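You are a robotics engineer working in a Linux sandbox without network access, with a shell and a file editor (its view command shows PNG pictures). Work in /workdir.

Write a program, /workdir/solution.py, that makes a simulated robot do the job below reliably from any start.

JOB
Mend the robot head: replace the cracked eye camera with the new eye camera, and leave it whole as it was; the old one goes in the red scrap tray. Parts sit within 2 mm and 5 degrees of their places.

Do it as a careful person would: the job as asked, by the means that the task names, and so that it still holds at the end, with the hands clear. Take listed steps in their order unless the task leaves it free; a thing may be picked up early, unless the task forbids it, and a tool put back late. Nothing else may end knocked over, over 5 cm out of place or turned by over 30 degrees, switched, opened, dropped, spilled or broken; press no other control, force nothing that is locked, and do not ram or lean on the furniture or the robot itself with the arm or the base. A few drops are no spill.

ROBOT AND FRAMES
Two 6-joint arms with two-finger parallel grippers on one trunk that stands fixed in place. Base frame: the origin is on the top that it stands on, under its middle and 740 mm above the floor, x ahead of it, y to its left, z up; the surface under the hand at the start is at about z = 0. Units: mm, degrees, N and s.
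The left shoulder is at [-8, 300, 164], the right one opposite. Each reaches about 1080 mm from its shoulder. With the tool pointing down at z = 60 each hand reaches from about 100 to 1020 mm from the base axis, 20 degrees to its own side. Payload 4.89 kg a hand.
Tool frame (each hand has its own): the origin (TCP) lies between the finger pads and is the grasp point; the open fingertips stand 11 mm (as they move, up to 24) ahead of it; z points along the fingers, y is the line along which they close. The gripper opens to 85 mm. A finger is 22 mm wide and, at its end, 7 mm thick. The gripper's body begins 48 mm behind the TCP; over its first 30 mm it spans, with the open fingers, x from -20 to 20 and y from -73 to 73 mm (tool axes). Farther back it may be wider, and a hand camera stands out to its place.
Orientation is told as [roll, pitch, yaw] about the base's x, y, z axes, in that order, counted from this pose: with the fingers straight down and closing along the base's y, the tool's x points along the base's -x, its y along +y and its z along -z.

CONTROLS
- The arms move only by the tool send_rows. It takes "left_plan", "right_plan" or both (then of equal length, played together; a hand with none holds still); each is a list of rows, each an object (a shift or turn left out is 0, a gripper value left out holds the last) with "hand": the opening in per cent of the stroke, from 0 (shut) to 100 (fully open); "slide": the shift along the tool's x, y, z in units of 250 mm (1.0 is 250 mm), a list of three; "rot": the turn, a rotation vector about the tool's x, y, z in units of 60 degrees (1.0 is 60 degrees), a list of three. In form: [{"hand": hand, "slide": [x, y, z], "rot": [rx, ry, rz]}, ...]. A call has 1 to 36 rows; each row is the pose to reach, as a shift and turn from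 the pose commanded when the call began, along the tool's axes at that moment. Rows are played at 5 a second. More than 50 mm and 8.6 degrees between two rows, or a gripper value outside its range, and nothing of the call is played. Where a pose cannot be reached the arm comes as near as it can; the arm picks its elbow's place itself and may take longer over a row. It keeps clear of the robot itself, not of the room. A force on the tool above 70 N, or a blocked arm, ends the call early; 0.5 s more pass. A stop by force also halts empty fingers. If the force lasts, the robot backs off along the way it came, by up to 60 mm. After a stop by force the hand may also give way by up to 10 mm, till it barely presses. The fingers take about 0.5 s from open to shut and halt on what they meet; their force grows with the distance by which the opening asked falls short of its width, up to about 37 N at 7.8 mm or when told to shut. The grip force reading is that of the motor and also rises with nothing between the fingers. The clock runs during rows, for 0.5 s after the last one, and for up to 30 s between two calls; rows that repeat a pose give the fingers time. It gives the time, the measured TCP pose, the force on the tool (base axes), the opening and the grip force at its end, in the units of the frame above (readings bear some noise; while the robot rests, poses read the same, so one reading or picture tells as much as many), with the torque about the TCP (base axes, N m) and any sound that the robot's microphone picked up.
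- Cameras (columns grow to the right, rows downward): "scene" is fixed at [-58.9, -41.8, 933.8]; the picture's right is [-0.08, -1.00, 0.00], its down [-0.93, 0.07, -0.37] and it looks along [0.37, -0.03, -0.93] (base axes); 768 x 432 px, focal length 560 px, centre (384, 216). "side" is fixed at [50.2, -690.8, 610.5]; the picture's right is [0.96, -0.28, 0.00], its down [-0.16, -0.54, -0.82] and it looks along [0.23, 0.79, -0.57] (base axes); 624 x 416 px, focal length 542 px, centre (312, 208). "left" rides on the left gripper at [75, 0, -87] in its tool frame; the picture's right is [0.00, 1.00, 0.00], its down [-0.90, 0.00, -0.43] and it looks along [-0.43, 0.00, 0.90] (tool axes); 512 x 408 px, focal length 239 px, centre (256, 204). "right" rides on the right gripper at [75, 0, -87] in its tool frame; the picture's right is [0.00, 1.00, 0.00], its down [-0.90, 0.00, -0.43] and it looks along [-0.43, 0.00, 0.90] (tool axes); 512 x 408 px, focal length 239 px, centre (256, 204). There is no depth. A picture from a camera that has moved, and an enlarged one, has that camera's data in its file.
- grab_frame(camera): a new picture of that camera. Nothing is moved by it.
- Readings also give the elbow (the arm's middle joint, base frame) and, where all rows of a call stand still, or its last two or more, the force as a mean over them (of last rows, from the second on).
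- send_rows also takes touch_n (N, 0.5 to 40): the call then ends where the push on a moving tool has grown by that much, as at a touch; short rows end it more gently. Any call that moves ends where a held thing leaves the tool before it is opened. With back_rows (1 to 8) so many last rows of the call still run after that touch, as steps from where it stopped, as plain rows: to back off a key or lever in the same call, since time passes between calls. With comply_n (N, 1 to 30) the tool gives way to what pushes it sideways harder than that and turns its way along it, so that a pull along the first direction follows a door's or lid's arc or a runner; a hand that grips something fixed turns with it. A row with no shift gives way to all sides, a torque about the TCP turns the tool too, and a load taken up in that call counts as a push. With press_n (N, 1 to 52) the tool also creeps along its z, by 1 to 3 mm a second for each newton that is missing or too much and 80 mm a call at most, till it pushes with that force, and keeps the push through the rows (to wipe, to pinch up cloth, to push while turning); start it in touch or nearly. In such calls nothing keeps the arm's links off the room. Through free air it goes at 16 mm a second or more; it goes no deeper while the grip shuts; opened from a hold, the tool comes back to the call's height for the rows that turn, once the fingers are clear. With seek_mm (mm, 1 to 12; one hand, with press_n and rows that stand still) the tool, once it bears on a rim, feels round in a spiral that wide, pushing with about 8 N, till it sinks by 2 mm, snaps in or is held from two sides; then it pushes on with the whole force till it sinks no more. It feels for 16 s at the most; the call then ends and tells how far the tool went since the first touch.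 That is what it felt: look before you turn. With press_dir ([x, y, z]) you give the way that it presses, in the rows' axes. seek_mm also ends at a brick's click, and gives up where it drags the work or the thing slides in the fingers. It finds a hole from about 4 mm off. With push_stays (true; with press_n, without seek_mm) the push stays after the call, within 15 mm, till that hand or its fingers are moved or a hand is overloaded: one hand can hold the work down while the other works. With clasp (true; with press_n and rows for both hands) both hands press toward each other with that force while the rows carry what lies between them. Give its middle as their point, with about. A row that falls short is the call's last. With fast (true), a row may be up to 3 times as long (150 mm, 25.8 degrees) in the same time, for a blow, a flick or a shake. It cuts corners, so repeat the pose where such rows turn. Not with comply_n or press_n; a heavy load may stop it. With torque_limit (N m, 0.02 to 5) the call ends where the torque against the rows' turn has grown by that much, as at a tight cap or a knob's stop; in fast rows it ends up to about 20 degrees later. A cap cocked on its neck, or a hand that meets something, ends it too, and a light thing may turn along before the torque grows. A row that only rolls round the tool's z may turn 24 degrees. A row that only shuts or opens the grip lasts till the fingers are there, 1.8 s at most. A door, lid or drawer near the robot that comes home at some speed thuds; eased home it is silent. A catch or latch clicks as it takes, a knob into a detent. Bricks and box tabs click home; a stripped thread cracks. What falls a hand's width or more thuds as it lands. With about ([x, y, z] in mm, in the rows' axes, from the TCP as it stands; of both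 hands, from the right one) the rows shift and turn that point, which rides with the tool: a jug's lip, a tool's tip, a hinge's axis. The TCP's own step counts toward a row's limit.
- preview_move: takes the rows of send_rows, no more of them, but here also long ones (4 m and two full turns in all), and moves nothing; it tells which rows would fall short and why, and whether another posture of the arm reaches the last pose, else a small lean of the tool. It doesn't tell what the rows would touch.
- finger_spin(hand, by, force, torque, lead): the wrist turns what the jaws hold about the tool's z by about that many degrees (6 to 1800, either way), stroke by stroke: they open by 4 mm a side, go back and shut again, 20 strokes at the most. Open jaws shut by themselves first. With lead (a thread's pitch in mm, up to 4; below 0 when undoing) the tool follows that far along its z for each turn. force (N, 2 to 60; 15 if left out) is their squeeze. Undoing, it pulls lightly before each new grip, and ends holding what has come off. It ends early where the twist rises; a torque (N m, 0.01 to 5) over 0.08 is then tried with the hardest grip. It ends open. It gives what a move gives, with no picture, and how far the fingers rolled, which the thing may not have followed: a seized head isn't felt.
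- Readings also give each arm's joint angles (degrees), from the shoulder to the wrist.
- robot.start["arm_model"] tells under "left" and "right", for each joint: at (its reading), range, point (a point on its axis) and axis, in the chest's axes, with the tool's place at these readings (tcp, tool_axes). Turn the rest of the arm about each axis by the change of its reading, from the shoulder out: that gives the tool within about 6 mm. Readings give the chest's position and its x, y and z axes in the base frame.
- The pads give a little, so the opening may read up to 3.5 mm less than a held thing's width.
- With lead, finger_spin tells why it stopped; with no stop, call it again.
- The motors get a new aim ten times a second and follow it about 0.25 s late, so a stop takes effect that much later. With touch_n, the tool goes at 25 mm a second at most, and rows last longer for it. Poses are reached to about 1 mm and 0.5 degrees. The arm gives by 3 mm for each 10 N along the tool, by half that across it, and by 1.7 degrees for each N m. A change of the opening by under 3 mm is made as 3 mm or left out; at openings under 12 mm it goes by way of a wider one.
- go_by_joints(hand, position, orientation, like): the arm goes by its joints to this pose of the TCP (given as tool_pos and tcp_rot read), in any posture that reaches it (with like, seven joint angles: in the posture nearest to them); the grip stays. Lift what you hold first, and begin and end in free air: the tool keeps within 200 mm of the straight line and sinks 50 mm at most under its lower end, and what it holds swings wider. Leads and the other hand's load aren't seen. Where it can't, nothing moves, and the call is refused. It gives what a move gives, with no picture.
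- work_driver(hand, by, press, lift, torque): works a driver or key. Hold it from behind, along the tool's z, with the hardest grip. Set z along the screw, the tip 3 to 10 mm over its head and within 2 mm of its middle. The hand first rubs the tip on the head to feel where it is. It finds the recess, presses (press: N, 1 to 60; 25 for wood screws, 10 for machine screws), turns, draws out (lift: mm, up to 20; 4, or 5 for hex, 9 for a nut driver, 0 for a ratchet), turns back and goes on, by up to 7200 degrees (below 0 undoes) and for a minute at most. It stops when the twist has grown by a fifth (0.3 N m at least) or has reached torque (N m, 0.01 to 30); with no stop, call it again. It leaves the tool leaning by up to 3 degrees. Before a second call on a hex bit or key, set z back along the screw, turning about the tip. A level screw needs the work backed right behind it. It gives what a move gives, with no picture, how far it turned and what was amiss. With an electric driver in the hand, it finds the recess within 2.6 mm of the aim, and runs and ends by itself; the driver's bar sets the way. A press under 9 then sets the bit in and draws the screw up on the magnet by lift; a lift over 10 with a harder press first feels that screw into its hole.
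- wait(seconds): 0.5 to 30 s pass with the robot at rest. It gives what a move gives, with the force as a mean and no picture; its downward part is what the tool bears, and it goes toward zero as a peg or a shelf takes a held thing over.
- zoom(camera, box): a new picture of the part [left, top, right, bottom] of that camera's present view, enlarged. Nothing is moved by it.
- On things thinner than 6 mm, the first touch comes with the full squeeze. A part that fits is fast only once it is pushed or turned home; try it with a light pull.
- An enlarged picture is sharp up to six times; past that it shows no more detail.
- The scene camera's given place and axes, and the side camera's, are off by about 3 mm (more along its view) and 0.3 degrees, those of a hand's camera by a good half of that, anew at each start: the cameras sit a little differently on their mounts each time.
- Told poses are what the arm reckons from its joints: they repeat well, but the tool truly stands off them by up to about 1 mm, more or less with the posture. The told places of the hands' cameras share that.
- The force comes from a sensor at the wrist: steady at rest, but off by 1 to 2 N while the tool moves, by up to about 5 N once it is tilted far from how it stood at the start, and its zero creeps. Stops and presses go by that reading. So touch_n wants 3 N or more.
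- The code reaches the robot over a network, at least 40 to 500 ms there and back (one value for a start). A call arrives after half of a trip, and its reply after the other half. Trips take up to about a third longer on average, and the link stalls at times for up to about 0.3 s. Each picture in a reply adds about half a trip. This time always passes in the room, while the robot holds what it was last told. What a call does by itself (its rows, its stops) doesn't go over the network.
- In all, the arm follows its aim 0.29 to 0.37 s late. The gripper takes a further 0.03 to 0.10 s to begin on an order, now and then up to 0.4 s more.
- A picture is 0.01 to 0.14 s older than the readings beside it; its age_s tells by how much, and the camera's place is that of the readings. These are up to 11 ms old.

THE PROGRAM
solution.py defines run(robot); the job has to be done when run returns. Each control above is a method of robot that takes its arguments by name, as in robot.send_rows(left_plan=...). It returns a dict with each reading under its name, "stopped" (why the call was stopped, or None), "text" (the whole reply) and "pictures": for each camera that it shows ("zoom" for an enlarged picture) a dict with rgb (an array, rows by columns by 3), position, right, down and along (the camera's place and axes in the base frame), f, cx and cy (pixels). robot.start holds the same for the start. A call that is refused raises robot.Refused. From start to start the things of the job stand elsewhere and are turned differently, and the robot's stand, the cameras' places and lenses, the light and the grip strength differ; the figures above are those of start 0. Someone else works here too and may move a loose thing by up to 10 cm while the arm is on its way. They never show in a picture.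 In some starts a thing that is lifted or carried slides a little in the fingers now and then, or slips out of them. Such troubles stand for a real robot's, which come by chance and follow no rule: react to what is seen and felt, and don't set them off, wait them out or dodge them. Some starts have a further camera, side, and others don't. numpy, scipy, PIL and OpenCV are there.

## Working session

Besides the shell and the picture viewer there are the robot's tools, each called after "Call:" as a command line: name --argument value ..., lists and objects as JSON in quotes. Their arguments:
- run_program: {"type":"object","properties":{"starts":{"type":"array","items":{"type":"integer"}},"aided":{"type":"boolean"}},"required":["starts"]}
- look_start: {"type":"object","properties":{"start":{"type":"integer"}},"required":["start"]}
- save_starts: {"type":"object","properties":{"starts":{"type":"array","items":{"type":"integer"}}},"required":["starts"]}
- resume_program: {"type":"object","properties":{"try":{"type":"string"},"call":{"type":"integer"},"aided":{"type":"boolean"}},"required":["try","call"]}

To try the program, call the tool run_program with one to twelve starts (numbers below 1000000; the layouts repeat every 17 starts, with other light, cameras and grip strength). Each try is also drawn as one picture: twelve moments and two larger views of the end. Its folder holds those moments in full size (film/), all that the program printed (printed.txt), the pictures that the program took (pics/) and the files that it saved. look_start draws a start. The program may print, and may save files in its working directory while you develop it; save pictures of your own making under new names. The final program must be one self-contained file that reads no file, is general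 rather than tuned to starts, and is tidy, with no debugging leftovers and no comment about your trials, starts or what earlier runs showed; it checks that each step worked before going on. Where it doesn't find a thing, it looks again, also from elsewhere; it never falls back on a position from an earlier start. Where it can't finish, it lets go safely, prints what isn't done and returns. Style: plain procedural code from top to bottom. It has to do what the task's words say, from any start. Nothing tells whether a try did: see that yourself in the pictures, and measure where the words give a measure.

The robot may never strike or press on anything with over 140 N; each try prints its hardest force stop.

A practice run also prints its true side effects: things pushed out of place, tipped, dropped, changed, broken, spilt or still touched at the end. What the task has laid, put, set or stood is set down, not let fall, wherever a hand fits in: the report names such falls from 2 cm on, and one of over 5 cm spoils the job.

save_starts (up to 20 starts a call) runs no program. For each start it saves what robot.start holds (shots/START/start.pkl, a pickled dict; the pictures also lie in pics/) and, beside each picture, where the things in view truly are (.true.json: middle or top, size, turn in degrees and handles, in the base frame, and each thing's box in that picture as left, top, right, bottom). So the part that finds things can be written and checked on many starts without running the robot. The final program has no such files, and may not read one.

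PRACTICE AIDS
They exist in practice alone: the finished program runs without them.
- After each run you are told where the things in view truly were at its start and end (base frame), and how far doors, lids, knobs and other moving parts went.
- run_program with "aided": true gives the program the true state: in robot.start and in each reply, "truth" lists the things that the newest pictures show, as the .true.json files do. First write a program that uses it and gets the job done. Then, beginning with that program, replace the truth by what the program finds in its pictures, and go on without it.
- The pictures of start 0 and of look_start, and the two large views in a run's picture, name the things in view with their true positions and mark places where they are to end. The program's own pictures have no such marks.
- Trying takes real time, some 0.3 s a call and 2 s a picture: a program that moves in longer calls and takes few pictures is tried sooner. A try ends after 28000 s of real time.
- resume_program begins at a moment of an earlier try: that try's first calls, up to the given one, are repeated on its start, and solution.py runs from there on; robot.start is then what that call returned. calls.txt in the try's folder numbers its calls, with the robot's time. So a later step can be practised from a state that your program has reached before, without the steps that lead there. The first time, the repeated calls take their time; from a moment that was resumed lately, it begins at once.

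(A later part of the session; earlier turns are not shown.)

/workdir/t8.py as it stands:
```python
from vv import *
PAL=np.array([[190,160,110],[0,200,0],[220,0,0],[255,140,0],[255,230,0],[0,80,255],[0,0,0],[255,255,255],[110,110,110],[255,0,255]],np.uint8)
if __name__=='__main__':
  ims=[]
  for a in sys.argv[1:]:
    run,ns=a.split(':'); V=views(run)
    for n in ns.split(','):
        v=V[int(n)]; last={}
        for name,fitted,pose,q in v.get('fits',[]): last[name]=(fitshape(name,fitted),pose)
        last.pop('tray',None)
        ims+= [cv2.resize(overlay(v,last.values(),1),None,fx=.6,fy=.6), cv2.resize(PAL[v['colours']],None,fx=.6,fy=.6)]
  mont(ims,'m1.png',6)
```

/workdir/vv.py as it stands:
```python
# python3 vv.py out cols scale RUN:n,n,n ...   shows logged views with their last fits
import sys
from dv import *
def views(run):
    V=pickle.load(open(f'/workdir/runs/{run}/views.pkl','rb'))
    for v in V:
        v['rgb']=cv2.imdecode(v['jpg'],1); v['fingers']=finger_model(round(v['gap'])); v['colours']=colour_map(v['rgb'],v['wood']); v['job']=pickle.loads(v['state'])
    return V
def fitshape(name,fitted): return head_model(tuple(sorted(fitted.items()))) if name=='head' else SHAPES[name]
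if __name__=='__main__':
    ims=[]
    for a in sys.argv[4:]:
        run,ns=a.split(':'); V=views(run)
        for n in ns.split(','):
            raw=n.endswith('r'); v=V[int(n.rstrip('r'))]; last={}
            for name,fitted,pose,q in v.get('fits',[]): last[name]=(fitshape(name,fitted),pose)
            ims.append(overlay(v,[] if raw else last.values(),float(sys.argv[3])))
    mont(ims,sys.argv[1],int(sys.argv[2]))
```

```bash
cd /workdir && f(){ grep -v '   play' runs/$1/log.txt | grep -v preview | grep -v "fit \(tray\|board\|leaflet\)" | grep -A$3 -m1 "$2" | cut -c1-165; }; f 018_start12 DROP 62; grep -B1 "met something" runs/018_start12/log.txt | grep play | cut -c1-250; grep -B12 -m1 "cannot get at" runs/018_start12/log.txt | cut -c1-200; echo; grep -B8 -m1 "cannot get there" runs/018_start6/log.txt | cut -c1-200
```

```text
[273 c199] PRINT DROP cap 343.6 -160.0 189.6
[276 c201] PRINT Trouble: the cap slipped out of the fingers.
[276 c201] > recover
[279 c204] > survey
[289 c216]   fit head views [35, 36, 37] q 0.81 -> 225.6 -12.0 -0.4 0.2 0.1 -159.0 moved 0.5 0.3
[289 c216]   fit cap views [35, 36, 37] q 0.83 -> 332.0 -83.6 -0.6 0.5 0.1 -158.9 moved 1.8 1.9
[289 c216] > pick_up cap
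[289 c217]   grasp cap use 0 width 40 gap 51 in part 0.0 -12.0 63.5 0.0 0.0 90.0 lean 1
[297 c221]   fit cap views [38] q 0.87 -> 331.7 -82.9 -0.2 0.2 0.2 -158.4 moved 0.8 0.6
[305 c226]   fit cap views [39] q 0.71 -> 332.4 -82.0 24.3 0.2 0.1 -158.4 moved 1.2 0.2
[305 c226]   fit cap views [39] q 0.71 -> 332.4 -82.1 24.3 0.2 0.1 -158.4 moved 22.8 20.1
[305 c226]   grip 0.3 -11.4 64.4 0.2 -0.1 89.9
[305 c228] > set_down
[311 c230] PRINT DROP cap 327.1 -71.7 149.7
[315 c232] PRINT Trouble: the cap slipped out of the fingers.
[315 c232] > recover
[318 c235] > survey
[328 c247]   fit head views [40, 41, 42] q 0.81 -> 225.4 -11.9 -0.4 0.2 0.0 -159.0 moved 0.5 0.2
[328 c247]   fit cap views [40, 41, 42] q 0.77 -> 329.4 -78.6 5.1 -5.6 0.0 -154.8 moved 6.4 5.6
[328 c247] > pick_up cap
[328 c248]   grasp cap use 0 width 40 gap 51 in part 0.0 -12.0 63.5 0.0 0.0 90.0 lean 6
[335 c252]   fit cap views [43] q 0.86 -> 328.7 -77.1 5.6 -7.5 -0.1 -154.3 moved 1.7 2.0
[344 c257]   fit cap views [44] q 0.82 -> 329.0 -77.0 30.3 -7.4 -0.2 -154.3 moved 0.7 0.3
[344 c257]   grip 0.2 -11.4 64.0 -0.0 0.1 90.2
[344 c259] > set_down
[362 c265]   fit cap views [46] q 0.76 -> 435.7 -285.3 35.1 -0.0 0.1 -159.9 moved 0.2 0.2
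[362 c265]   fit cap views [46] q 0.76 -> 435.7 -285.2 35.1 -0.0 0.1 -159.9 moved 22.0 20.2
[362 c265]   grip 0.2 -11.5 64.1 0.0 -0.0 90.3
[365 c266] PRINT Trouble: the hand met something on its way down.
[365 c266] > recover
[372 c269] > survey
[383 c281]   fit head views [47, 48, 49] q 0.82 -> 225.5 -12.0 -0.4 0.1 0.0 -159.0 moved 0.4 0.1
[383 c283] > set_down
[394 c288]   fit cap views [51] q 0.82 -> 438.4 -286.3 36.1 3.5 -0.2 -100.5 moved 3.0 3.7
[394 c288]   grip 0.3 -10.2 63.8 0.4 3.7 90.7
[397 c289] PRINT Trouble: the hand met something on its way down.
[397 c289] > recover
[404 c292] > survey
[414 c304]   fit head views [52, 53, 54] q 0.82 -> 225.6 -11.9 -0.2 0.1 0.1 -159.0 moved 0.3 0.2
[414 c307] > set_down
[425 c312]   fit cap views [56] q 0.84 -> 433.2 -285.5 34.9 -3.0 -0.2 -80.2 moved 2.2 2.8
[425 c312]   grip 0.5 -11.2 63.9 0.7 0.8 90.6
[428 c313] PRINT Trouble: the hand met something on its way down.
[428 c313] > recover
[435 c316] > survey
[446 c328]   fit head views [57, 58, 59] q 0.80 -> 225.5 -12.1 -0.7 0.2 0.0 -159.0 moved 0.7 0.2
[446 c332] > set_down
[457 c337]   fit cap views [61] q 0.73 -> 433.6 -283.8 34.4 -4.2 0.2 -119.7 moved 3.7 4.5
[457 c337]   fit cap views [61] q 0.73 -> 433.6 -283.8 34.4 -4.2 0.2 -119.6 moved 25.4 24.5
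[457 c337]   grip 0.4 -12.7 63.8 0.5 -3.7 90.4
[468 c342]   fit cap views [62] q 0.78 -> 436.3 -285.2 -0.1 0.1 -0.1 -120.0 moved 0.7 0.1
[468 c342] > tell_eyes_apart
[473 c346]   fit head views [63] q 0.87 -> 225.2 -11.5 -0.4 -0.1 -0.0 -158.9 moved 0.8 0.2
[473 c347] > pull_out cracked eye
[473 c348]   grasp cracked eye use 0 width 24 gap 29.5 in part 0.0 0.0 15.1 0.0 0.0 90.0 lean 0
[476 c351]   fit head views [65] q 0.84 -> 225.2 -11.9 -0.5 -0.1 -0.1 -159.0 moved 0.7 0.1
[478 c353]   fit head views [66] q 0.84 -> 225.0 -11.7 -0.3 -0.1 -0.1 -159.0 moved 0.4 0.1
[478 c354]   fit cracked eye views [67] q 0.83 -> 195.7 6.8 91.6 0.9 0.0 -159.1 moved 0.6 1.0
[494 c365] PRINT DROP cracked eye 194.9 6.6 138.6
[498 c367] PRINT Trouble: the cracked eye slipped out of the fingers.
[498 c367] > recover
[501 c370] > survey
[510 c382]   fit head views [68, 69, 70] q 0.86 -> 225.4 -12.0 -0.5 0.1 0.1 -159.0 moved 0.7 0.2
[365 c266]    play n2  {'touch_n': 7} to 431.1 -274.8 69.1 0.0 -0.0 -69.7 err 0.1 0.3 17.4 0.3d F -0.2 0.3 -0.6 T -0.03 0.02 0.00 gap 40.1/None 27.4N stopped in row 1 (right hand): the force on the tool changed by as much as was asked; the 
[397 c289]    play n2  {'touch_n': 7} to 425.5 -283.6 68.8 0.4 3.7 -9.3 err -0.3 -0.2 17.6 2.0d F -0.1 0.4 -0.2 T -0.05 0.00 -0.01 gap 40.1/None 26.8N stopped in row 1 (right hand): the force on the tool changed by as much as was asked; the 
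[428 c313]    play n2  {'touch_n': 7} to 424.6 -287.3 68.9 0.7 0.8 10.6 err 1.0 0.1 15.4 1.3d F -0.4 0.2 -0.4 T -0.03 -0.03 -0.01 gap 40.1/None 26.9N stopped in row 1 (right hand): the force on the tool changed by as much as was asked; the 
[510 c382]   fit board views [68, 69, 70] q 0.83 -> 184.8 -213.1 -0.3 0.7 -0.1 -81.7 moved 0.4 0.7
[510 c382]   fit leaflet views [68, 69, 70] q 0.85 -> 482.7 107.2 3.3 -0.5 -0.2 -86.3 moved 3.4 0.5
[510 c382]   fit cap views [68, 69, 70] q 0.73 -> 435.6 -285.9 0.3 0.0 0.0 -120.1 moved 1.0 0.2
[510 c382] > locate cracked eye
[510 c382]   stray ['385.0 -335.0 10.9 s0.46', '125.0 95.0 10.9 s0.43', '445.0 -225.0 10.9 s0.23', '379.7 -312.1 51.2 s0.21', '335.0 -105.0 10.9 s0.18']
[510 c382] > examine cracked eye
[515 c385]    play n11   to 175.4 95.0 170.0 0.0 0.0 0.0 err -0.7 0.0 0.4 0.0d F -0.2 0.3 1.1 T -0.03 -0.03 -0.01 gap 85.2/85 0.1N
[520 c389]    play n11   to 227.2 48.5 170.0 0.0 0.0 75.0 err -0.4 -0.1 0.6 0.3d F -0.4 0.5 0.5 T -0.07 -0.05 -0.01 gap 85.2/85 0.0N
[524 c393]    play n9   to 216.4 160.2 170.0 0.0 0.0 135.0 err -0.4 -0.2 0.1 0.3d F -0.2 0.3 0.8 T -0.03 -0.02 -0.01 gap 85.2/85 0.0N
[524 c394]   fit cracked eye views [71, 72, 73] q 0.84 -> 119.8 91.1 8.3 -90.3 0.9 -157.0 moved 0.4 2.0
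[524 c394]   fit cracked eye views [71, 72, 73] q 0.84 -> 119.8 91.1 8.3 -90.3 0.9 -157.0 moved 0.0 0.1
[524 c394] > pick_up cracked eye
[524 c394] PRINT Trouble: the fingers cannot get at the cracked eye.

[276 c215]    play n13 C {'touch_n': 3} to 385.1 229.2 56.4 0.1 0.0 29.7 err 0.0 0.2 6.4 0.2d F 0.4 0.3 -0.6 T -0.04 0.09 0.03 gap 40.2/None 34.7N stopped in row 9 (right hand): the force on the tool 
[278 c216]    play n3 C  to 385.1 229.4 62.8 0.1 0.0 29.9 err 0.1 0.0 0.0 0.0d F 0.8 0.5 -0.5 T -0.11 0.11 0.02 gap 50.7/51.2 0.0N
[280 c217]    play n7   to 385.1 229.3 110.8 0.1 0.0 29.9 err 0.1 -0.0 -20.8 0.0d F 0.2 -0.1 -0.1 T 0.00 0.04 0.00 gap 50.7/None 0.0N right hand out of reach, approached as far as the arm can: row 4 (
[280 c218]   fit cap views [37] q 0.83 -> 395.5 235.6 -0.4 0.2 0.1 -59.8 moved 0.2 0.1
[280 c218] > tell_eyes_apart
[280 c219]    preview: right hand would fall short: row 1 (row 1: the arm would meet the other arm; short by 61.0 mm and 0.0 degrees; another p
[280 c220]    preview: right hand would fall short: row 1 (row 1: the arm would meet the other arm; short by 61.0 mm and 0.0 degrees; another p
[280 c221]    preview: right hand would fall short: row 1 (row 1: the arm would meet the other arm; short by 61.0 mm and 0.0 degrees; another p
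[280 c221] PRINT Trouble: the arm cannot get there.
```

```bash
cd /workdir && python3 t8.py 018_start10:52,53,54,126,127,128 018_start11:32,33,34
```

```text
(no output)
```

View /workdir/m1.png

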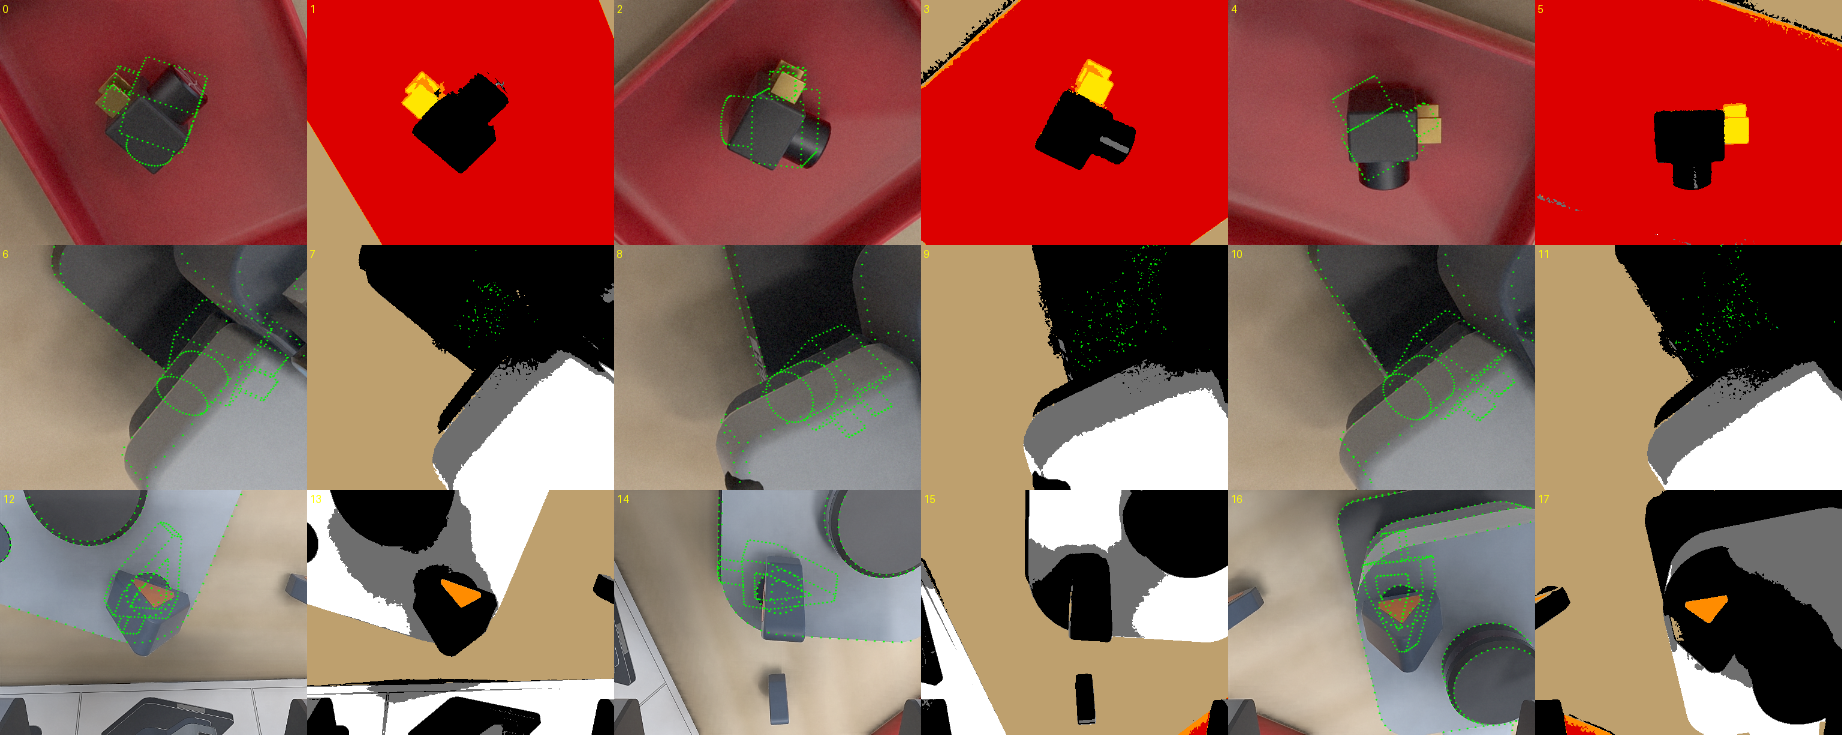

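```bash
cd /workdir && ls && wc -l src/*.py && cat build.py && cat src/a_geometry.py src/b_things.py
```

```text
ba.pkl
ba.py
ba2.pkl
ba2.py
build.py
devlib.py
dims.json
dims.py
drop.py
drop_cfg.py
dv.py
ed.py
ex1.py
ex2.py
ex3.py
ex4.py
ex5.py
ex6.py
ex7.py
hook.py
m1.png
m2.png
mkdrop.sh
mont.py
pics
runs
shots
showlog.py
solution.py
src
st.py
start0
t1.py
t2.py
t3.py
t4.py
t5.py
t6.py
t7.py
t8.py
vv.py
  171 src/a_geometry.py
  118 src/b_things.py
  117 src/c_edges.py
  170 src/d_colours.py
  284 src/e_arm.py
  285 src/f_looking.py
  178 src/g_planning.py
  163 src/h_handling.py
  170 src/i_job.py
 1656 total
import glob,sys
s=''.join(open(f).read() for f in sorted(glob.glob('/workdir/src/*.py')))
if 'final' not in sys.argv: s+=open('/workdir/hook.py').read()
for f in sys.argv[1:]:
    if f.endswith('.py'): s+=open(f).read()
open('/workdir/solution.py','w').write(s); compile(s,'solution.py','exec'); print(len(s.splitlines()),'lines')
"""Mend the robot head: take it apart, swap the cracked eye camera and put it together again.

The right arm does the work.  Every thing is a set of convex solids; it is found in the hand camera's
pictures by its colours and then measured by its edges.  Lengths are in mm, poses are 4 x 4 matrices.
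"""
import functools
import itertools
import types

import cv2
import numpy as np
from scipy import ndimage
from scipy.spatial import ConvexHull
from scipy.spatial.transform import Rotation

# ---------------------------------------------------------------- poses


def frame(place=(0, 0, 0), axes=np.eye(3)):
    pose = np.eye(4)
    pose[:3, :3], pose[:3, 3] = axes, place
    return pose


def shift(x, y, z):
    return frame((x, y, z))


def turn(axes, degrees):
    return frame(axes=Rotation.from_euler(axes, degrees, degrees=True).as_matrix())


def twist(step):
    """The pose of a shift (first three values) and a rotation vector in radians (last three)."""
    return frame(step[:3], Rotation.from_rotvec(step[3:]).as_matrix())


def untwist(pose):
    return np.r_[pose[:3, 3], Rotation.from_matrix(pose[:3, :3]).as_rotvec()]


def inverse(pose):
    return frame(-pose[:3, :3].T @ pose[:3, 3], pose[:3, :3].T)


def apply(pose, points):
    return np.asarray(points, float) @ pose[:3, :3].T + pose[:3, 3]


def norm(vectors):
    return np.linalg.norm(vectors, axis=-1)


def unit(vectors):
    return vectors / np.maximum(norm(vectors), 1e-9)[..., None]


def apart(a, b):
    """Distance and angle (degrees) between two poses."""
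    step = untwist(inverse(a) @ b)
    return norm(step[:3]), np.degrees(norm(step[3:]))


def tilt(pose):
    return np.degrees(np.arccos(np.clip(pose[2, 2], -1, 1)))


def heading(pose):
    return np.degrees(np.arctan2(pose[1, 0] - pose[0, 1], pose[0, 0] + pose[1, 1]))


# ---------------------------------------------------------------- shapes

WOOD, GREEN, RED, ORANGE, GOLD, BLUE, DARK, LIGHT, DIM, UNSEEN = range(10)


def rectangle(width, depth, front=0.0, back=0.0):
    """Outline of a rectangle whose front (-y) and back corners are rounded."""
    points = []
    for quarter, radius in enumerate((back, back, front, front)):
        middle = (np.array([width, depth]) / 2 - radius) * [(1, 1), (-1, 1), (-1, -1), (1, -1)][quarter]
        angles = np.radians(90 * quarter + np.linspace(0, 90, 7 if radius else 1))
        points += list(middle + radius * np.c_[np.cos(angles), np.sin(angles)])
    return np.array(points)


def circle(diameter):
    angles = np.radians(np.arange(0, 360, 15))
    return diameter / 2 * np.c_[np.cos(angles), np.sin(angles)]


def solid(points, colour, trust=1.0):
    """A convex solid.  Its edges count in a fit with the weight trust."""
    hull = ConvexHull(points)
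    edges = [(*sorted(set(hull.simplices[i]) & set(hull.simplices[j])), i, j)
             for i, others in enumerate(hull.neighbors) for j in others
             if i < j and hull.equations[i, :3] @ hull.equations[j, :3] < 0.9999]
    return dict(corners=np.array(points, float), colour=colour, trust=trust,
                faces=hull.simplices, normals=hull.equations[:, :3],
                planes=np.unique(hull.equations.round(5), axis=0),
                edges=[(a, b, hull.equations[i, :3], hull.equations[j, :3]) for a, b, i, j in edges])


def prism(outline, low, high, colour, at=np.eye(4), trust=1.0):
    points = [(x, y, z) for z in (low, high) for x, y in outline]
    return solid(apply(at, points), colour, trust)


def edge_points(solids, spacing):
    """Points along the solids' edges, each with its direction, its two faces' normals and a weight."""
    rows = []
    for body in solids:
        for a, b, first, second in body['edges']:
            start, along = body['corners'][a], body['corners'][b] - body['corners'][a]
            count = int(np.ceil(norm(along) / spacing)) if norm(along) > 0.6 and body['trust'] else 0
            rows += [(*(start + along * (k + 0.5) / count), *unit(along), *first, *second,
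                      body['trust'] * norm(along) / spacing / count) for k in range(count)]
    rows = np.array(rows).reshape(-1, 13)
    return dict(points=rows[:, :3], along=rows[:, 3:6], first=rows[:, 6:9], second=rows[:, 9:12],
                weight=rows[:, 12])


def skin_points(shape, count):
    """Points spread over the outer faces, each with its normal and colour; rare colours get more of them."""
    dice, rows = np.random.default_rng(0), []
    for body in shape['solids']:
        corners = body['corners'][body['faces']]
        area = norm(np.cross(corners[:, 1] - corners[:, 0], corners[:, 2] - corners[:, 0])) / 2
        faces = dice.choice(len(area), int(area.sum() / shape['radius'] ** 2 * 3 * count) + 1, p=area / area.sum())
        points = np.einsum('nk,nkj->nj', dice.dirichlet(np.ones(3), len(faces)), corners[faces])
        rows.append(np.c_[points, body['normals'][faces], np.full(len(faces), body['colour'])])
    rows = dice.permutation(np.vstack(rows))
    rows = rows[distance_to(rows[:, :3] + 0.05 * rows[:, 3:6], shape, np.eye(4)) > 0.02]
    groups = [rows[rows[:, 6] == colour] for colour in np.unique(rows[:, 6])]
    shares = np.array([len(group) for group in groups]) ** 0.6
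    rows = np.vstack([group[:int(count * share / shares.sum())] for group, share in zip(groups, shares)])
    rows = dice.permutation(rows)
    return dict(skin=rows[:, :3], normals=rows[:, 3:6], colours=rows[:, 6].astype(int))


def model(solids, spacing=None):
    """A shape made of solids; with a spacing also the points by which it is found and measured."""
    corners = np.vstack([body['corners'] for body in solids])
    middle = (corners.min(0) + corners.max(0)) / 2
    shape = dict(solids=solids, corners=corners, middle=middle, radius=norm(corners - middle).max())
    if spacing:
        shape.update(edge_points(solids, spacing), **skin_points(shape, 300 * spacing))
    return shape


def hidden(points, eye, shape, pose):
    """Which points the shape at that pose hides from the eye."""
    points, eye = apply(inverse(pose), points), apply(inverse(pose), eye)
    rays, length = unit(eye - points), norm(eye - points)
    covered = np.zeros(len(points), bool)
    for body in shape['solids']:
        normals, offsets = body['planes'][:, :3], body['planes'][:, 3]
        height, slope = points @ normals.T + offsets + 0.04, rays @ normals.T
        reach = -height / np.where(np.abs(slope) < 1e-9, 1e-9, slope)
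        enter = np.where(slope <= -1e-9, reach, 0).max(1).clip(0)
        covered |= np.where(slope > -1e-9, reach, np.inf).min(1).clip(None, length) > enter
    return covered


def distance_to(points, shape, pose):
    """A lower bound of each point's distance to the shape at that pose; below zero inside it."""
    points = apply(inverse(pose), points)
    return np.min([(points @ body['planes'][:, :3].T + body['planes'][:, 3]).max(1)
                   for body in shape['solids']], axis=0)


# ---------------------------------------------------------------- the things of the job

# The head's frame lies on the table under the middle of the cap, with the snout toward -y.  The eye's frame
# lies in the middle of its body, the ear's at the root of its peg and the cap's in the middle of its rim.
FACING = turn('x', 90)
SEATS = {'cap': shift(0, 0, 71.7),
         'left ear': shift(33, 22, 112.2), 'right ear': shift(-33, 22, 112.2),
         'left eye': shift(21, -28, 92.4), 'right eye': shift(-21, -28, 92.4)}
KNOB = shift(0, -12, 40)
NODDING = shift(0, -13, -1) @ turn('x', 32.5)  # An eye that stands on its blades may tip onto the rim of its lens.


def mirrored(half):
    return [(side * x, *rest) for side in (-1, 1) for x, *rest in half]


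def eye_solids(cracked):
    solids = [prism(rectangle(23.6, 17.4), -11.2, 11.2, DARK), prism(circle(17.3), 8.7, 20.9, DARK, FACING)]
    solids += [prism(rectangle(1.3, 8.8), -19.4, -11.2, GOLD, shift(x, 0, 0)) for x in (-6.5, 6.5)]
    if cracked:
        cross = [prism(rectangle(14.6, 2.1), 11.4, 11.5, LIGHT, turn('z', angle), 0.3) for angle in (-41, 41)]
        return solids + cross + [prism(rectangle(19.2, 14.5), 11.2, 11.4, RED),
                                 prism(circle(12.9), 20.9, 21.1, LIGHT, FACING, 0)]
    return solids + [prism(circle(12.9), 20.9, 21.1, BLUE, FACING), prism(circle(6.1), 21.1, 21.2, DARK, FACING)]


def ear_solids():
    patch = mirrored([(8.15, 5.35), (8.15, 11.6), (0.35, 30.3)])
    return [prism(mirrored([(14.7, 0), (14.7, 12.1), (2.1, 40.7)]), -6.15, 6.15, DARK, FACING),
            prism(patch, 6.15, 6.35, ORANGE, FACING), prism(patch, -6.35, -6.15, ORANGE, FACING),
            prism(rectangle(8.9, 5.85), -12.2, 0, DARK)]


def cap_solids():
    knob = [(x, y, z) for diameter, z in ((40, 0), (40, 17), (36.5, 19.6)) for x, y in circle(diameter)]
    solids = [prism(rectangle(104, 92, 15, 26), 0, 40, LIGHT), solid(apply(KNOB, knob), DARK)]
    for side in (-1, 1):
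        solids += [prism(circle(18.7), 39.8, 40.1, DARK, shift(33 * side, 22, 0)),
                   prism(rectangle(24, 1.2), 31, 34, ORANGE, shift(21 * side, -46.6, 0), 0.3)]
    return solids


def base_solids():
    snout = mirrored([(x, y, z) for x, y in ((26.7, -46), (19.5, -101)) for z in (50.8, 70.3)])
    solids = [prism(rectangle(129.8, 133, 13, 13), 0, 11.5, DARK, shift(0, -7.6, 0), 0.5),
              prism(circle(60), 11.5, 34.4, DARK, trust=0),
              prism(rectangle(103.5, 91.5, 14, 25.6), 34.4, 71.5, DARK, trust=0.5),
              solid(snout, LIGHT, 0.2), prism(rectangle(15, 8), 64, 72, DARK, shift(0, -98, 0), 0),
              prism(rectangle(44, 30), 71.5, 73.3, GREEN, shift(0, 2, 0)),
              prism(rectangle(12, 12), 73.3, 74.8, DARK, shift(0, 2, 0))]
    for side in (-1, 1):
        post, socket = shift(33 * side, 22, 0), shift(21 * side, -28, 0)
        solids += [prism(circle(18.3), 71.5, 111.8, DARK, post), prism(rectangle(9.3, 6.3), 111.8, 112, DARK, post),
                   prism(rectangle(24, 18), 71.5, 81.2, LIGHT, socket)]
        solids += [prism(rectangle(1.9, 9.4), 81.2, 81.3, DARK, socket @ shift(x, 0, 0)) for x in (-6.5, 6.5)]
    return solids


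def board_solids():
    return [prism(rectangle(109.5, 95), 0, 10.6, GREEN, shift(0, -2.7, 0)),
            prism(rectangle(26, 20), 10.6, 19.8, LIGHT, shift(0, -8, 0)),
            prism(rectangle(110, 5), 0, 26.5, LIGHT, shift(0, 47.3, 0))]


def tray_solids():
    solids = [prism(rectangle(118, 88, 8, 8), 0, 4, RED, trust=0)]
    for quarter, (length, out) in enumerate([(62, 50), (47, 65)] * 2):
        wall = mirrored([(length - inset, out - inset - depth, z) for inset, z in ((5, 0), (0, 28)) for depth in (0, 3)])
        solids.append(solid(apply(turn('z', 90 * quarter), wall), RED))
    return solids


def leaflet_solids():
    sheet = mirrored([(210, y + back, z) for y, z in ((-96.5, 0), (46, 265)) for back in (0, 3)])
    return [solid(sheet, LIGHT), solid(mirrored([(200, -90, 0), (200, 0, 170), (200, 96.5, 0)]), LIGHT, 0)]


def moved_solids(solids, pose):
    return [solid(apply(pose, body['corners']), body['colour'], body['trust']) for body in solids]


EAR, CAP = model(ear_solids(), 2), model(cap_solids(), 4)
GOOD_EYE, CRACKED_EYE = model(eye_solids(False), 2), model(eye_solids(True), 2)
SHAPES = {'left ear': EAR, 'right ear': EAR, 'cap': CAP, 'new eye': GOOD_EYE, 'sound eye': GOOD_EYE,
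          'cracked eye': CRACKED_EYE, 'board': model(board_solids(), 4), 'tray': model(tray_solids(), 4),
          'leaflet': model(leaflet_solids(), 6)}


@functools.cache
def head_model(fitted):
    """The head with the given (part, seat) pairs in place."""
    solids = base_solids()
    for part, seat in fitted:
        solids += moved_solids(SHAPES[part]['solids'], SEATS[seat])
    return model(solids, 4)


# ---------------------------------------------------------------- the gripper


def tip_reach(gap):
    """How far the fingertips stand ahead of the TCP at this opening."""
    return np.sqrt(57 ** 2 - (gap / 2 - 5) ** 2) - 32


@functools.cache
def finger_model(gap):
    """What the gripper hides from its own camera, a little enlarged."""
    tip, inner = tip_reach(gap), gap / 2
    solids = [prism(circle(80), -142, -65, DARK)]
    for side in (-1, 1):
        links = ((inner + 3, tip - 38), (inner + 22, tip - 32), (inner + 34, tip - 50), (66, -70), (5, -70))
        solids += [prism(rectangle(24.5, 8.4), tip - 39, tip + 1.2, DARK, shift(0, side * (inner + 3.7), 0)),
                   prism(rectangle(18, 10), tip - 60, tip - 4, DARK, shift(0, side * (inner + 10), 0)),
                   solid(mirrored([(21, side * y, z) for y, z in links]), DARK)]
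    return model(solids)
```

```bash
cd /workdir && cat src/c_edges.py src/d_colours.py
```

```text
# ---------------------------------------------------------------- measuring by edges

MOUNT = frame((75.1, 0, -87.5), Rotation.from_euler('xz', [-25.5, 90], degrees=True).as_matrix())
RESTING = np.r_[15, 15, 0.7, np.radians([0.2, 0.2, 15])]
LOOSE = np.r_[8, 8, 4, np.radians([8, 8, 15])]
IN_HAND = np.r_[4, 0.6, 4, np.radians([0.7, 6, 0.7])]
MOUNT_SPREAD = np.r_[1.5, 1.5, 2, np.radians([0.2, 0.2, 0.2])]


def project(view, points):
    """Pixels and depths of points of the base frame."""
    local = apply(inverse(view['camera']), points)
    depth = np.maximum(local[..., 2], 1.0)
    return view['centre'] + view['f'] * local[..., :2] / depth[..., None], depth


def in_picture(view, pixels, margin=0):
    size = np.array(view['rgb'].shape[1::-1])
    return np.all((pixels >= margin) & (pixels < size - 1 - margin), axis=-1)


def visible_edges(shape, pose, view, others):
    """Numbers of the edge points that show in the view as an outline or as a sharp crease."""
    eye, points = view['camera'][:3, 3], apply(pose, shape['points'])
    rays = unit(apply(inverse(pose), eye) - shape['points'])
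    first, second = (rays * shape['first']).sum(1), (rays * shape['second']).sum(1)
    sharp = (shape['first'] * shape['second']).sum(1) < 0.8
    shown = ((first > 0) != (second > 0)) | (sharp & (first > 0))
    shown &= (np.abs((rays * shape['along']).sum(1)) < 0.95) & in_picture(view, project(view, points)[0], 3)
    numbers = np.flatnonzero(shown)
    for cover, place in [(shape, pose), (view['fingers'], view['tool']), *others]:
        numbers = numbers[~hidden(points[numbers], eye, cover, place)]
    return numbers


def edge_matches(shape, pose, view, others, reach):
    """For each visible edge point: the picture's edges within reach across it, and how a move shifts it."""
    numbers = visible_edges(shape, pose, view, others)
    if not len(numbers):
        return None
    points = apply(pose, shape['points'][numbers])
    pixels, depth = project(view, points)
    along = unit(project(view, points + 0.1 * shape['along'][numbers] @ pose[:3, :3].T)[0] - pixels)
    across = along[:, ::-1] * [1, -1]
    scale = view['f'] / depth
    step = max(reach * np.median(scale) / 12, 0.5)
    image = cv2.GaussianBlur(view['rgb'].astype(np.float32), (0, 0), max(0.8 * step, 0.9))
    offsets = np.arange(-14, 15) * step
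    profile = 0
    for side in (-2, 0, 2):
        grid = (pixels + side * step * along - 0.5)[:, None] + offsets[:, None] * across[:, None]
        profile += cv2.remap(image, grid.astype(np.float32), None, cv2.INTER_LINEAR,
                             borderMode=cv2.BORDER_REPLICATE) / 3
    slope = norm(profile[:, 2:] - profile[:, :-2]) * max(1 / step, 1)
    before, middle, after = slope[:, :-2], slope[:, 1:-1], slope[:, 2:]
    contrast = middle / (profile[:, 2:-2].mean(2) + 25)
    strength = ((middle > before) & (middle >= after)) * np.clip((contrast - 0.03) / 0.12, 0, 1)
    vertex = np.clip((after - before) / (2 * np.maximum(2 * middle - before - after, 1e-6)), -0.5, 0.5)
    local = apply(inverse(view['camera']), points)
    push = np.c_[across, -(across * local[:, :2]).sum(1) / depth]
    in_base = push @ view['camera'][:3, :3].T
    return dict(numbers=numbers, found=(offsets[2:-2] + vertex * step) / scale[:, None], strength=strength,
                weight=shape['weight'][numbers], blur=0.6 / scale,
                by_pose=np.c_[in_base, np.cross(points - pose[:3, 3], in_base)],
                by_camera=-np.c_[push, np.cross(local, push)])


def settle(matches, moves, known, reach):
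    """The step, in units of the prior's spread, that brings the edge points onto the picture's edges."""
    found, strength, weight, blur = (np.concatenate([m[key] for m in matches])
                                     for key in ('found', 'strength', 'weight', 'blur'))
    step = np.zeros(len(known))
    for width in reach * np.geomspace(0.5, 0.17, 10):
        miss = found - (moves @ step)[:, None]
        belief = strength * np.exp(-0.5 * (miss / np.hypot(width, blur)[:, None]) ** 2)
        trust = weight * belief.sum(1) / (belief.sum(1) + 0.15) / (0.3 + width ** 2)
        aim = (belief * found).sum(1) / (belief.sum(1) + 1e-9)
        step = np.linalg.solve(moves.T * trust @ moves + np.eye(len(known)), moves.T @ (trust * aim) - known)
    near = np.abs(found - (moves @ step)[:, None]) < 0.45 + blur[:, None]
    return step, weight @ np.minimum(2 * (strength * near).max(1), 1) / (weight.sum() + 3)


def fit(shape, pose, views, spread, reaches, others=(), axes=np.eye(3)):
    """The pose near the given one that matches the views best, and the share of edges that it explains.

    spread tells how far it may shift along and turn about the given axes.
    """
    basis, moved, support = np.kron(np.eye(2), axes) * spread, np.zeros(6), 0.0
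    for reach in reaches:
        matches = [m for m in (edge_matches(shape, pose, view, others, reach) for view in views) if m]
        if not matches:
            return pose, 0.0
        step, support = settle(matches, np.vstack([m['by_pose'] for m in matches]) @ basis, moved, reach)
        moved += step
        pose = displaced(pose, basis @ step)
    return pose, support


def displaced(pose, step):
    """The pose shifted along the base's axes and turned about its own origin."""
    return frame(pose[:3, 3] + step[:3], twist(step)[:3, :3] @ pose[:3, :3])


def fit_with_mount(shape, pose, views):
    """The pose of a resting thing together with the camera's offset from its told place."""
    offset, moved = np.eye(4), np.zeros(12)
    spread = np.r_[RESTING * [1, 1, 0.4, 1, 1, 1], MOUNT_SPREAD]
    for reach in (5, 3, 2, 1.3, 1, 1):
        matches = [m for m in (edge_matches(shape, pose, dict(view, camera=view['camera'] @ offset), (), reach)
                               for view in views) if m]
        moves = np.vstack([np.c_[m['by_pose'], m['by_camera']] for m in matches]) * spread
        step, support = settle(matches, moves, moved, reach)
        moved += step
        pose, offset = displaced(pose, (step * spread)[:6]), offset @ twist((step * spread)[6:])
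    return pose, offset, support


# ---------------------------------------------------------------- finding by colours

# How well a colour of the picture (columns) agrees with a colour of a shape (rows).
AGREEMENT = np.array([
    # wood green red orange gold blue dark light dim unseen
    [1.0, -1.0, -1.0, -1.0, -1.0, -1.0, -1.0, -1.0, -1.0, 0.0],  # wood
    [-1.0, 1.0, -1.0, -1.0, -1.0, 0.0, -0.3, -0.5, -0.3, 0.0],  # green
    [-1.0, -1.0, 1.0, 0.3, -1.0, -1.0, -0.7, -0.2, -0.4, 0.0],  # red
    [-1.0, -1.0, 0.5, 1.5, 0.5, -1.0, -0.7, -0.7, -0.7, 0.0],  # orange
    [-0.8, -1.0, -1.0, 0.5, 2.0, -1.0, 0.1, -0.5, -0.2, 0.0],  # gold
    [-0.7, -0.5, -1.0, -1.0, -1.0, 2.0, -0.3, 0.3, 0.0, 0.0],  # blue
    [-1.0, -1.0, -0.5, -0.5, -0.5, -0.2, 1.0, -0.5, 0.8, 0.0],  # dark
    [-1.0, -1.0, -1.0, -0.5, -1.0, -0.5, -0.7, 1.0, 0.6, 0.0],  # light
], np.float32)
DICE = np.random.default_rng(0)


def colour_map(rgb, wood):
    """Each pixel's colour, judged against the colour of the table."""
    tone = np.log((cv2.GaussianBlur(rgb.astype(np.float32), (0, 0), 0.9) + 8) / (wood + 8))
    red, blue, light = tone[..., 0] - tone[..., 1], tone[..., 2] - tone[..., 1], tone.mean(2)
    grey = (blue > 0.13) | (light < -0.95)
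    rules = [(RED, (red > 0.45) & (blue > 0.03)), (ORANGE, (red > 0.28) & (blue < 0.2)),
             (GOLD, (blue < -0.19) & (red > -0.2)), (BLUE, (red < -0.42) & (blue > 0.3)),
             (GREEN, red < -0.12 - 0.75 * blue.clip(0)),
             (DARK, grey & (light < -0.55)), (DIM, grey & (light < -0.25)), (LIGHT, grey)]
    return np.select([rule for _, rule in rules], [colour for colour, _ in rules], WOOD).astype(np.uint8)


def painted(view, things, last=None):
    """The colour map that these things alone would give; solids of the colour last are not covered by others."""
    colours = np.full(view['colours'].shape, WOOD, np.uint8)
    bodies = [(apply(pose, body['corners']), body['colour']) for shape, pose in things for body in shape['solids']]
    for corners, colour in sorted(bodies, key=lambda body: (body[1] == last, body[0][:, 2].max())):
        depth = apply(inverse(view['camera']), corners)[:, 2] - 10
        ahead, behind = corners[depth > 0], corners[depth <= 0]
        share = depth[depth > 0, None] / (depth[depth > 0, None] - depth[depth <= 0])
        cuts = (ahead[:, None] + share[..., None] * (behind - ahead[:, None])).reshape(-1, 3)
        if len(ahead):
            pixels = project(view, np.vstack([ahead, cuts]))[0].clip(-30000, 30000)
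            cv2.fillConvexPoly(colours, cv2.convexHull(pixels.astype(np.int32)), colour)
    return colours


def grown(mask, margin):
    return cv2.dilate(mask.astype(np.uint8), np.ones((2 * margin + 1,) * 2, np.uint8)) > 0


def colours_without(view, others, margin=2):
    """The view's colour map with the fingers and the other things left out, and a border round it."""
    cover = grown(painted(view, [(view['fingers'], view['tool']), *others]) != WOOD, margin)
    return np.pad(np.where(cover, UNSEEN, view['colours']), 1, constant_values=UNSEEN)


def colours_at(colours, pixels):
    """Reads a colour map that has a border."""
    columns, rows = np.moveaxis((pixels + 1).clip(0, np.array(colours.shape[::-1]) - 1).astype(int), -1, 0)
    return colours[rows, columns]


def agreement(shape, poses, views, maps, numbers):
    """For many poses at once, how well the given skin points agree with the colour maps."""
    skin, normals = shape['skin'][numbers].astype(np.float32), shape['normals'][numbers].astype(np.float32)
    score = 0
    for view, colours in zip(views, maps):
        local = (inverse(view['camera']) @ poses).astype(np.float32)
        points = skin @ local[:, :3, :3].transpose(0, 2, 1) + local[:, None, :3, 3]
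        toward = -np.einsum('mji,mj->mi', local[:, :3, :3], unit(local[:, :3, 3]))
        pixels = points[..., :2] * (view['f'] / points[..., 2:].clip(1)) + view['centre'].astype(np.float32)
        match = AGREEMENT[shape['colours'][numbers], colours_at(colours, pixels)]
        score += ((toward @ normals.T).clip(0) * match).mean(1)
    return score


def likeness(shape, pose, views, others=()):
    """How well the shape's visible skin agrees with the views, colour by colour: 1 at best, -1 at worst."""
    points, normals = apply(pose, shape['skin'] + 0.1 * shape['normals']), shape['normals'] @ pose[:3, :3].T
    total, weight = 0.0, 3.0
    for view in views:
        eye = view['camera'][:3, 3]
        seen = colours_at(colours_without(view, ()), project(view, points)[0])
        facing = (unit(eye - points) * normals).sum(1).clip(0) * (seen != UNSEEN)
        for cover, place in [(shape, pose), *others]:
            facing[facing > 0] *= ~hidden(points[facing > 0], eye, cover, place)
        total += facing @ AGREEMENT[shape['colours'], seen].clip(-1, 1)
        weight += facing.sum()
    return total / weight


def scattered(poses, centre, spread):
    """The poses, each shifted and turned about its point centre by a random step of that spread."""
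    steps = DICE.normal(size=(len(poses), 6)) * spread
    moved = poses.copy()
    moved[:, :3, :3] = Rotation.from_rotvec(steps[:, 3:]).as_matrix() @ poses[:, :3, :3]
    moved[:, :3, 3] += steps[:, :3] + (poses[:, :3, :3] - moved[:, :3, :3]) @ centre
    return moved


def climb(shape, poses, score, spread, climbers):
    """Improves the best of the poses, each on its own, and gives the clearly different ones, best first."""
    scores = np.concatenate([score(part) for part in np.array_split(poses, len(poses) // 3000 + 1)])
    for size in np.geomspace(1, 0.15, 12):
        best = np.argsort(-scores)[:climbers]
        tries = scattered(np.repeat(poses[best], 14, axis=0), shape['middle'], size * spread)
        tries[::14] = poses[best]
        scores = score(tries).reshape(-1, 14)
        poses, scores = tries[14 * np.arange(len(best)) + scores.argmax(1)], scores.max(1)
        climbers = max(int(climbers * 0.88), 12)
    different = []
    for pose in poses[np.argsort(-scores)]:
        if all(np.any(np.array(apart(pose, other)) > (shape['radius'] / 4, 20)) for other in different):
            different.append(pose)
    return different


def best_fit(shape, poses, views, spread, reaches, others, axes=np.eye(3), resting=False):
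    """Measures each of the poses by edges and gives the best with its quality, which is 1 at best.

    A resting thing neither hovers nor reaches into the table or the others.
    """
    results = []
    for pose in poses:
        pose, support = fit(shape, pose, views, spread, reaches, others, axes)
        quality = (support + likeness(shape, pose, views, others)) / 2
        if resting:
            skin = apply(pose, np.vstack([shape['skin'], shape['corners']]))
            air = min(skin[:, 2].min(), *(distance_to(skin, *other).min() for other in others))
            quality -= 0.04 * np.clip(abs(air) - 2, 0, 10)
        results.append((pose, quality))
    return max(results, key=lambda result: result[1])


def find_upright(shape, views, low, high, others=()):
    """Finds a large thing that stands on the table with its origin between low and high."""
    maps = [colours_without(view, others) for view in views]
    top = shape['skin'] + 0.1 * shape['normals']
    numbers = np.flatnonzero((shape['normals'][:, 2] > 0.4) & ~hidden(top, (0, 0, 1e4), shape, np.eye(4)))[:130]
    places = np.array([(x, y, 0) for x in np.arange(low[0], high[0], 14) for y in np.arange(low[1], high[1], 14)])
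    above = places + (0, 0, np.median(shape['skin'][numbers, 2]))
    seen = np.array([colours_at(colours, project(view, above)[0]) for view, colours in zip(views, maps)])
    places = places[((seen != WOOD) & (seen != UNSEEN)).any(0) & (seen != WOOD).all(0)]
    if not len(places):
        return None, 0.0
    poses = np.tile([turn('z', yaw) for yaw in range(0, 360, 15)], (len(places), 1, 1))
    poses[:, :3, 3] = np.repeat(places, 24, axis=0)
    poses = climb(shape, poses, lambda poses: agreement(shape, poses, views, maps, numbers),
                  np.array([7, 7, 0, 0, 0, 0.12]), 120)
    return best_fit(shape, poses[:5], views, RESTING, (9, 5, 3, 2), others)


def find_loose(shape, views, point, others):
    """Finds a part that lies near the point in any way."""
    maps, size = [colours_without(view, ()) for view in views], shape['radius'] / 25
    numbers = np.flatnonzero(shape['colours'] != RED)[:200]  # Red would fit anywhere on the tray.
    for view, colours in zip(views, maps):
        colours[1:-1, 1:-1][(painted(view, others) == DARK) & np.isin(view['colours'], (DARK, DIM))] = UNSEEN

    def score(poses):
        lowest = (poses[:, 2, :3] @ shape['corners'].T).min(1) + poses[:, 2, 3]
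        return agreement(shape, poses, views, maps, numbers) + 0.01 * len(views) * (lowest + 1).clip(None, 0)

    poses = np.tile(np.eye(4), (9000, 1, 1))
    poses[:, :3, :3] = Rotation.random(len(poses), random_state=DICE).as_matrix()
    poses[:, :3, 3] = point + DICE.normal(size=(len(poses), 3)) * 5 * size - poses[:, :3, :3] @ shape['middle']
    poses = climb(shape, poses, score, np.r_[[3 * size] * 3, [0.2] * 3], 200)
    pose, _ = best_fit(shape, poses[:8], views, LOOSE, (4 * size, 3, 2, 1.3, 1), others)
    turns = [turn('z' if shape is CAP else 'y', angle) for angle in (0, 90, 180, 270)]
    return best_fit(shape, [pose @ other for other in turns], views, LOOSE, (2 * size, 1.3, 1, 1), others, resting=True)
```

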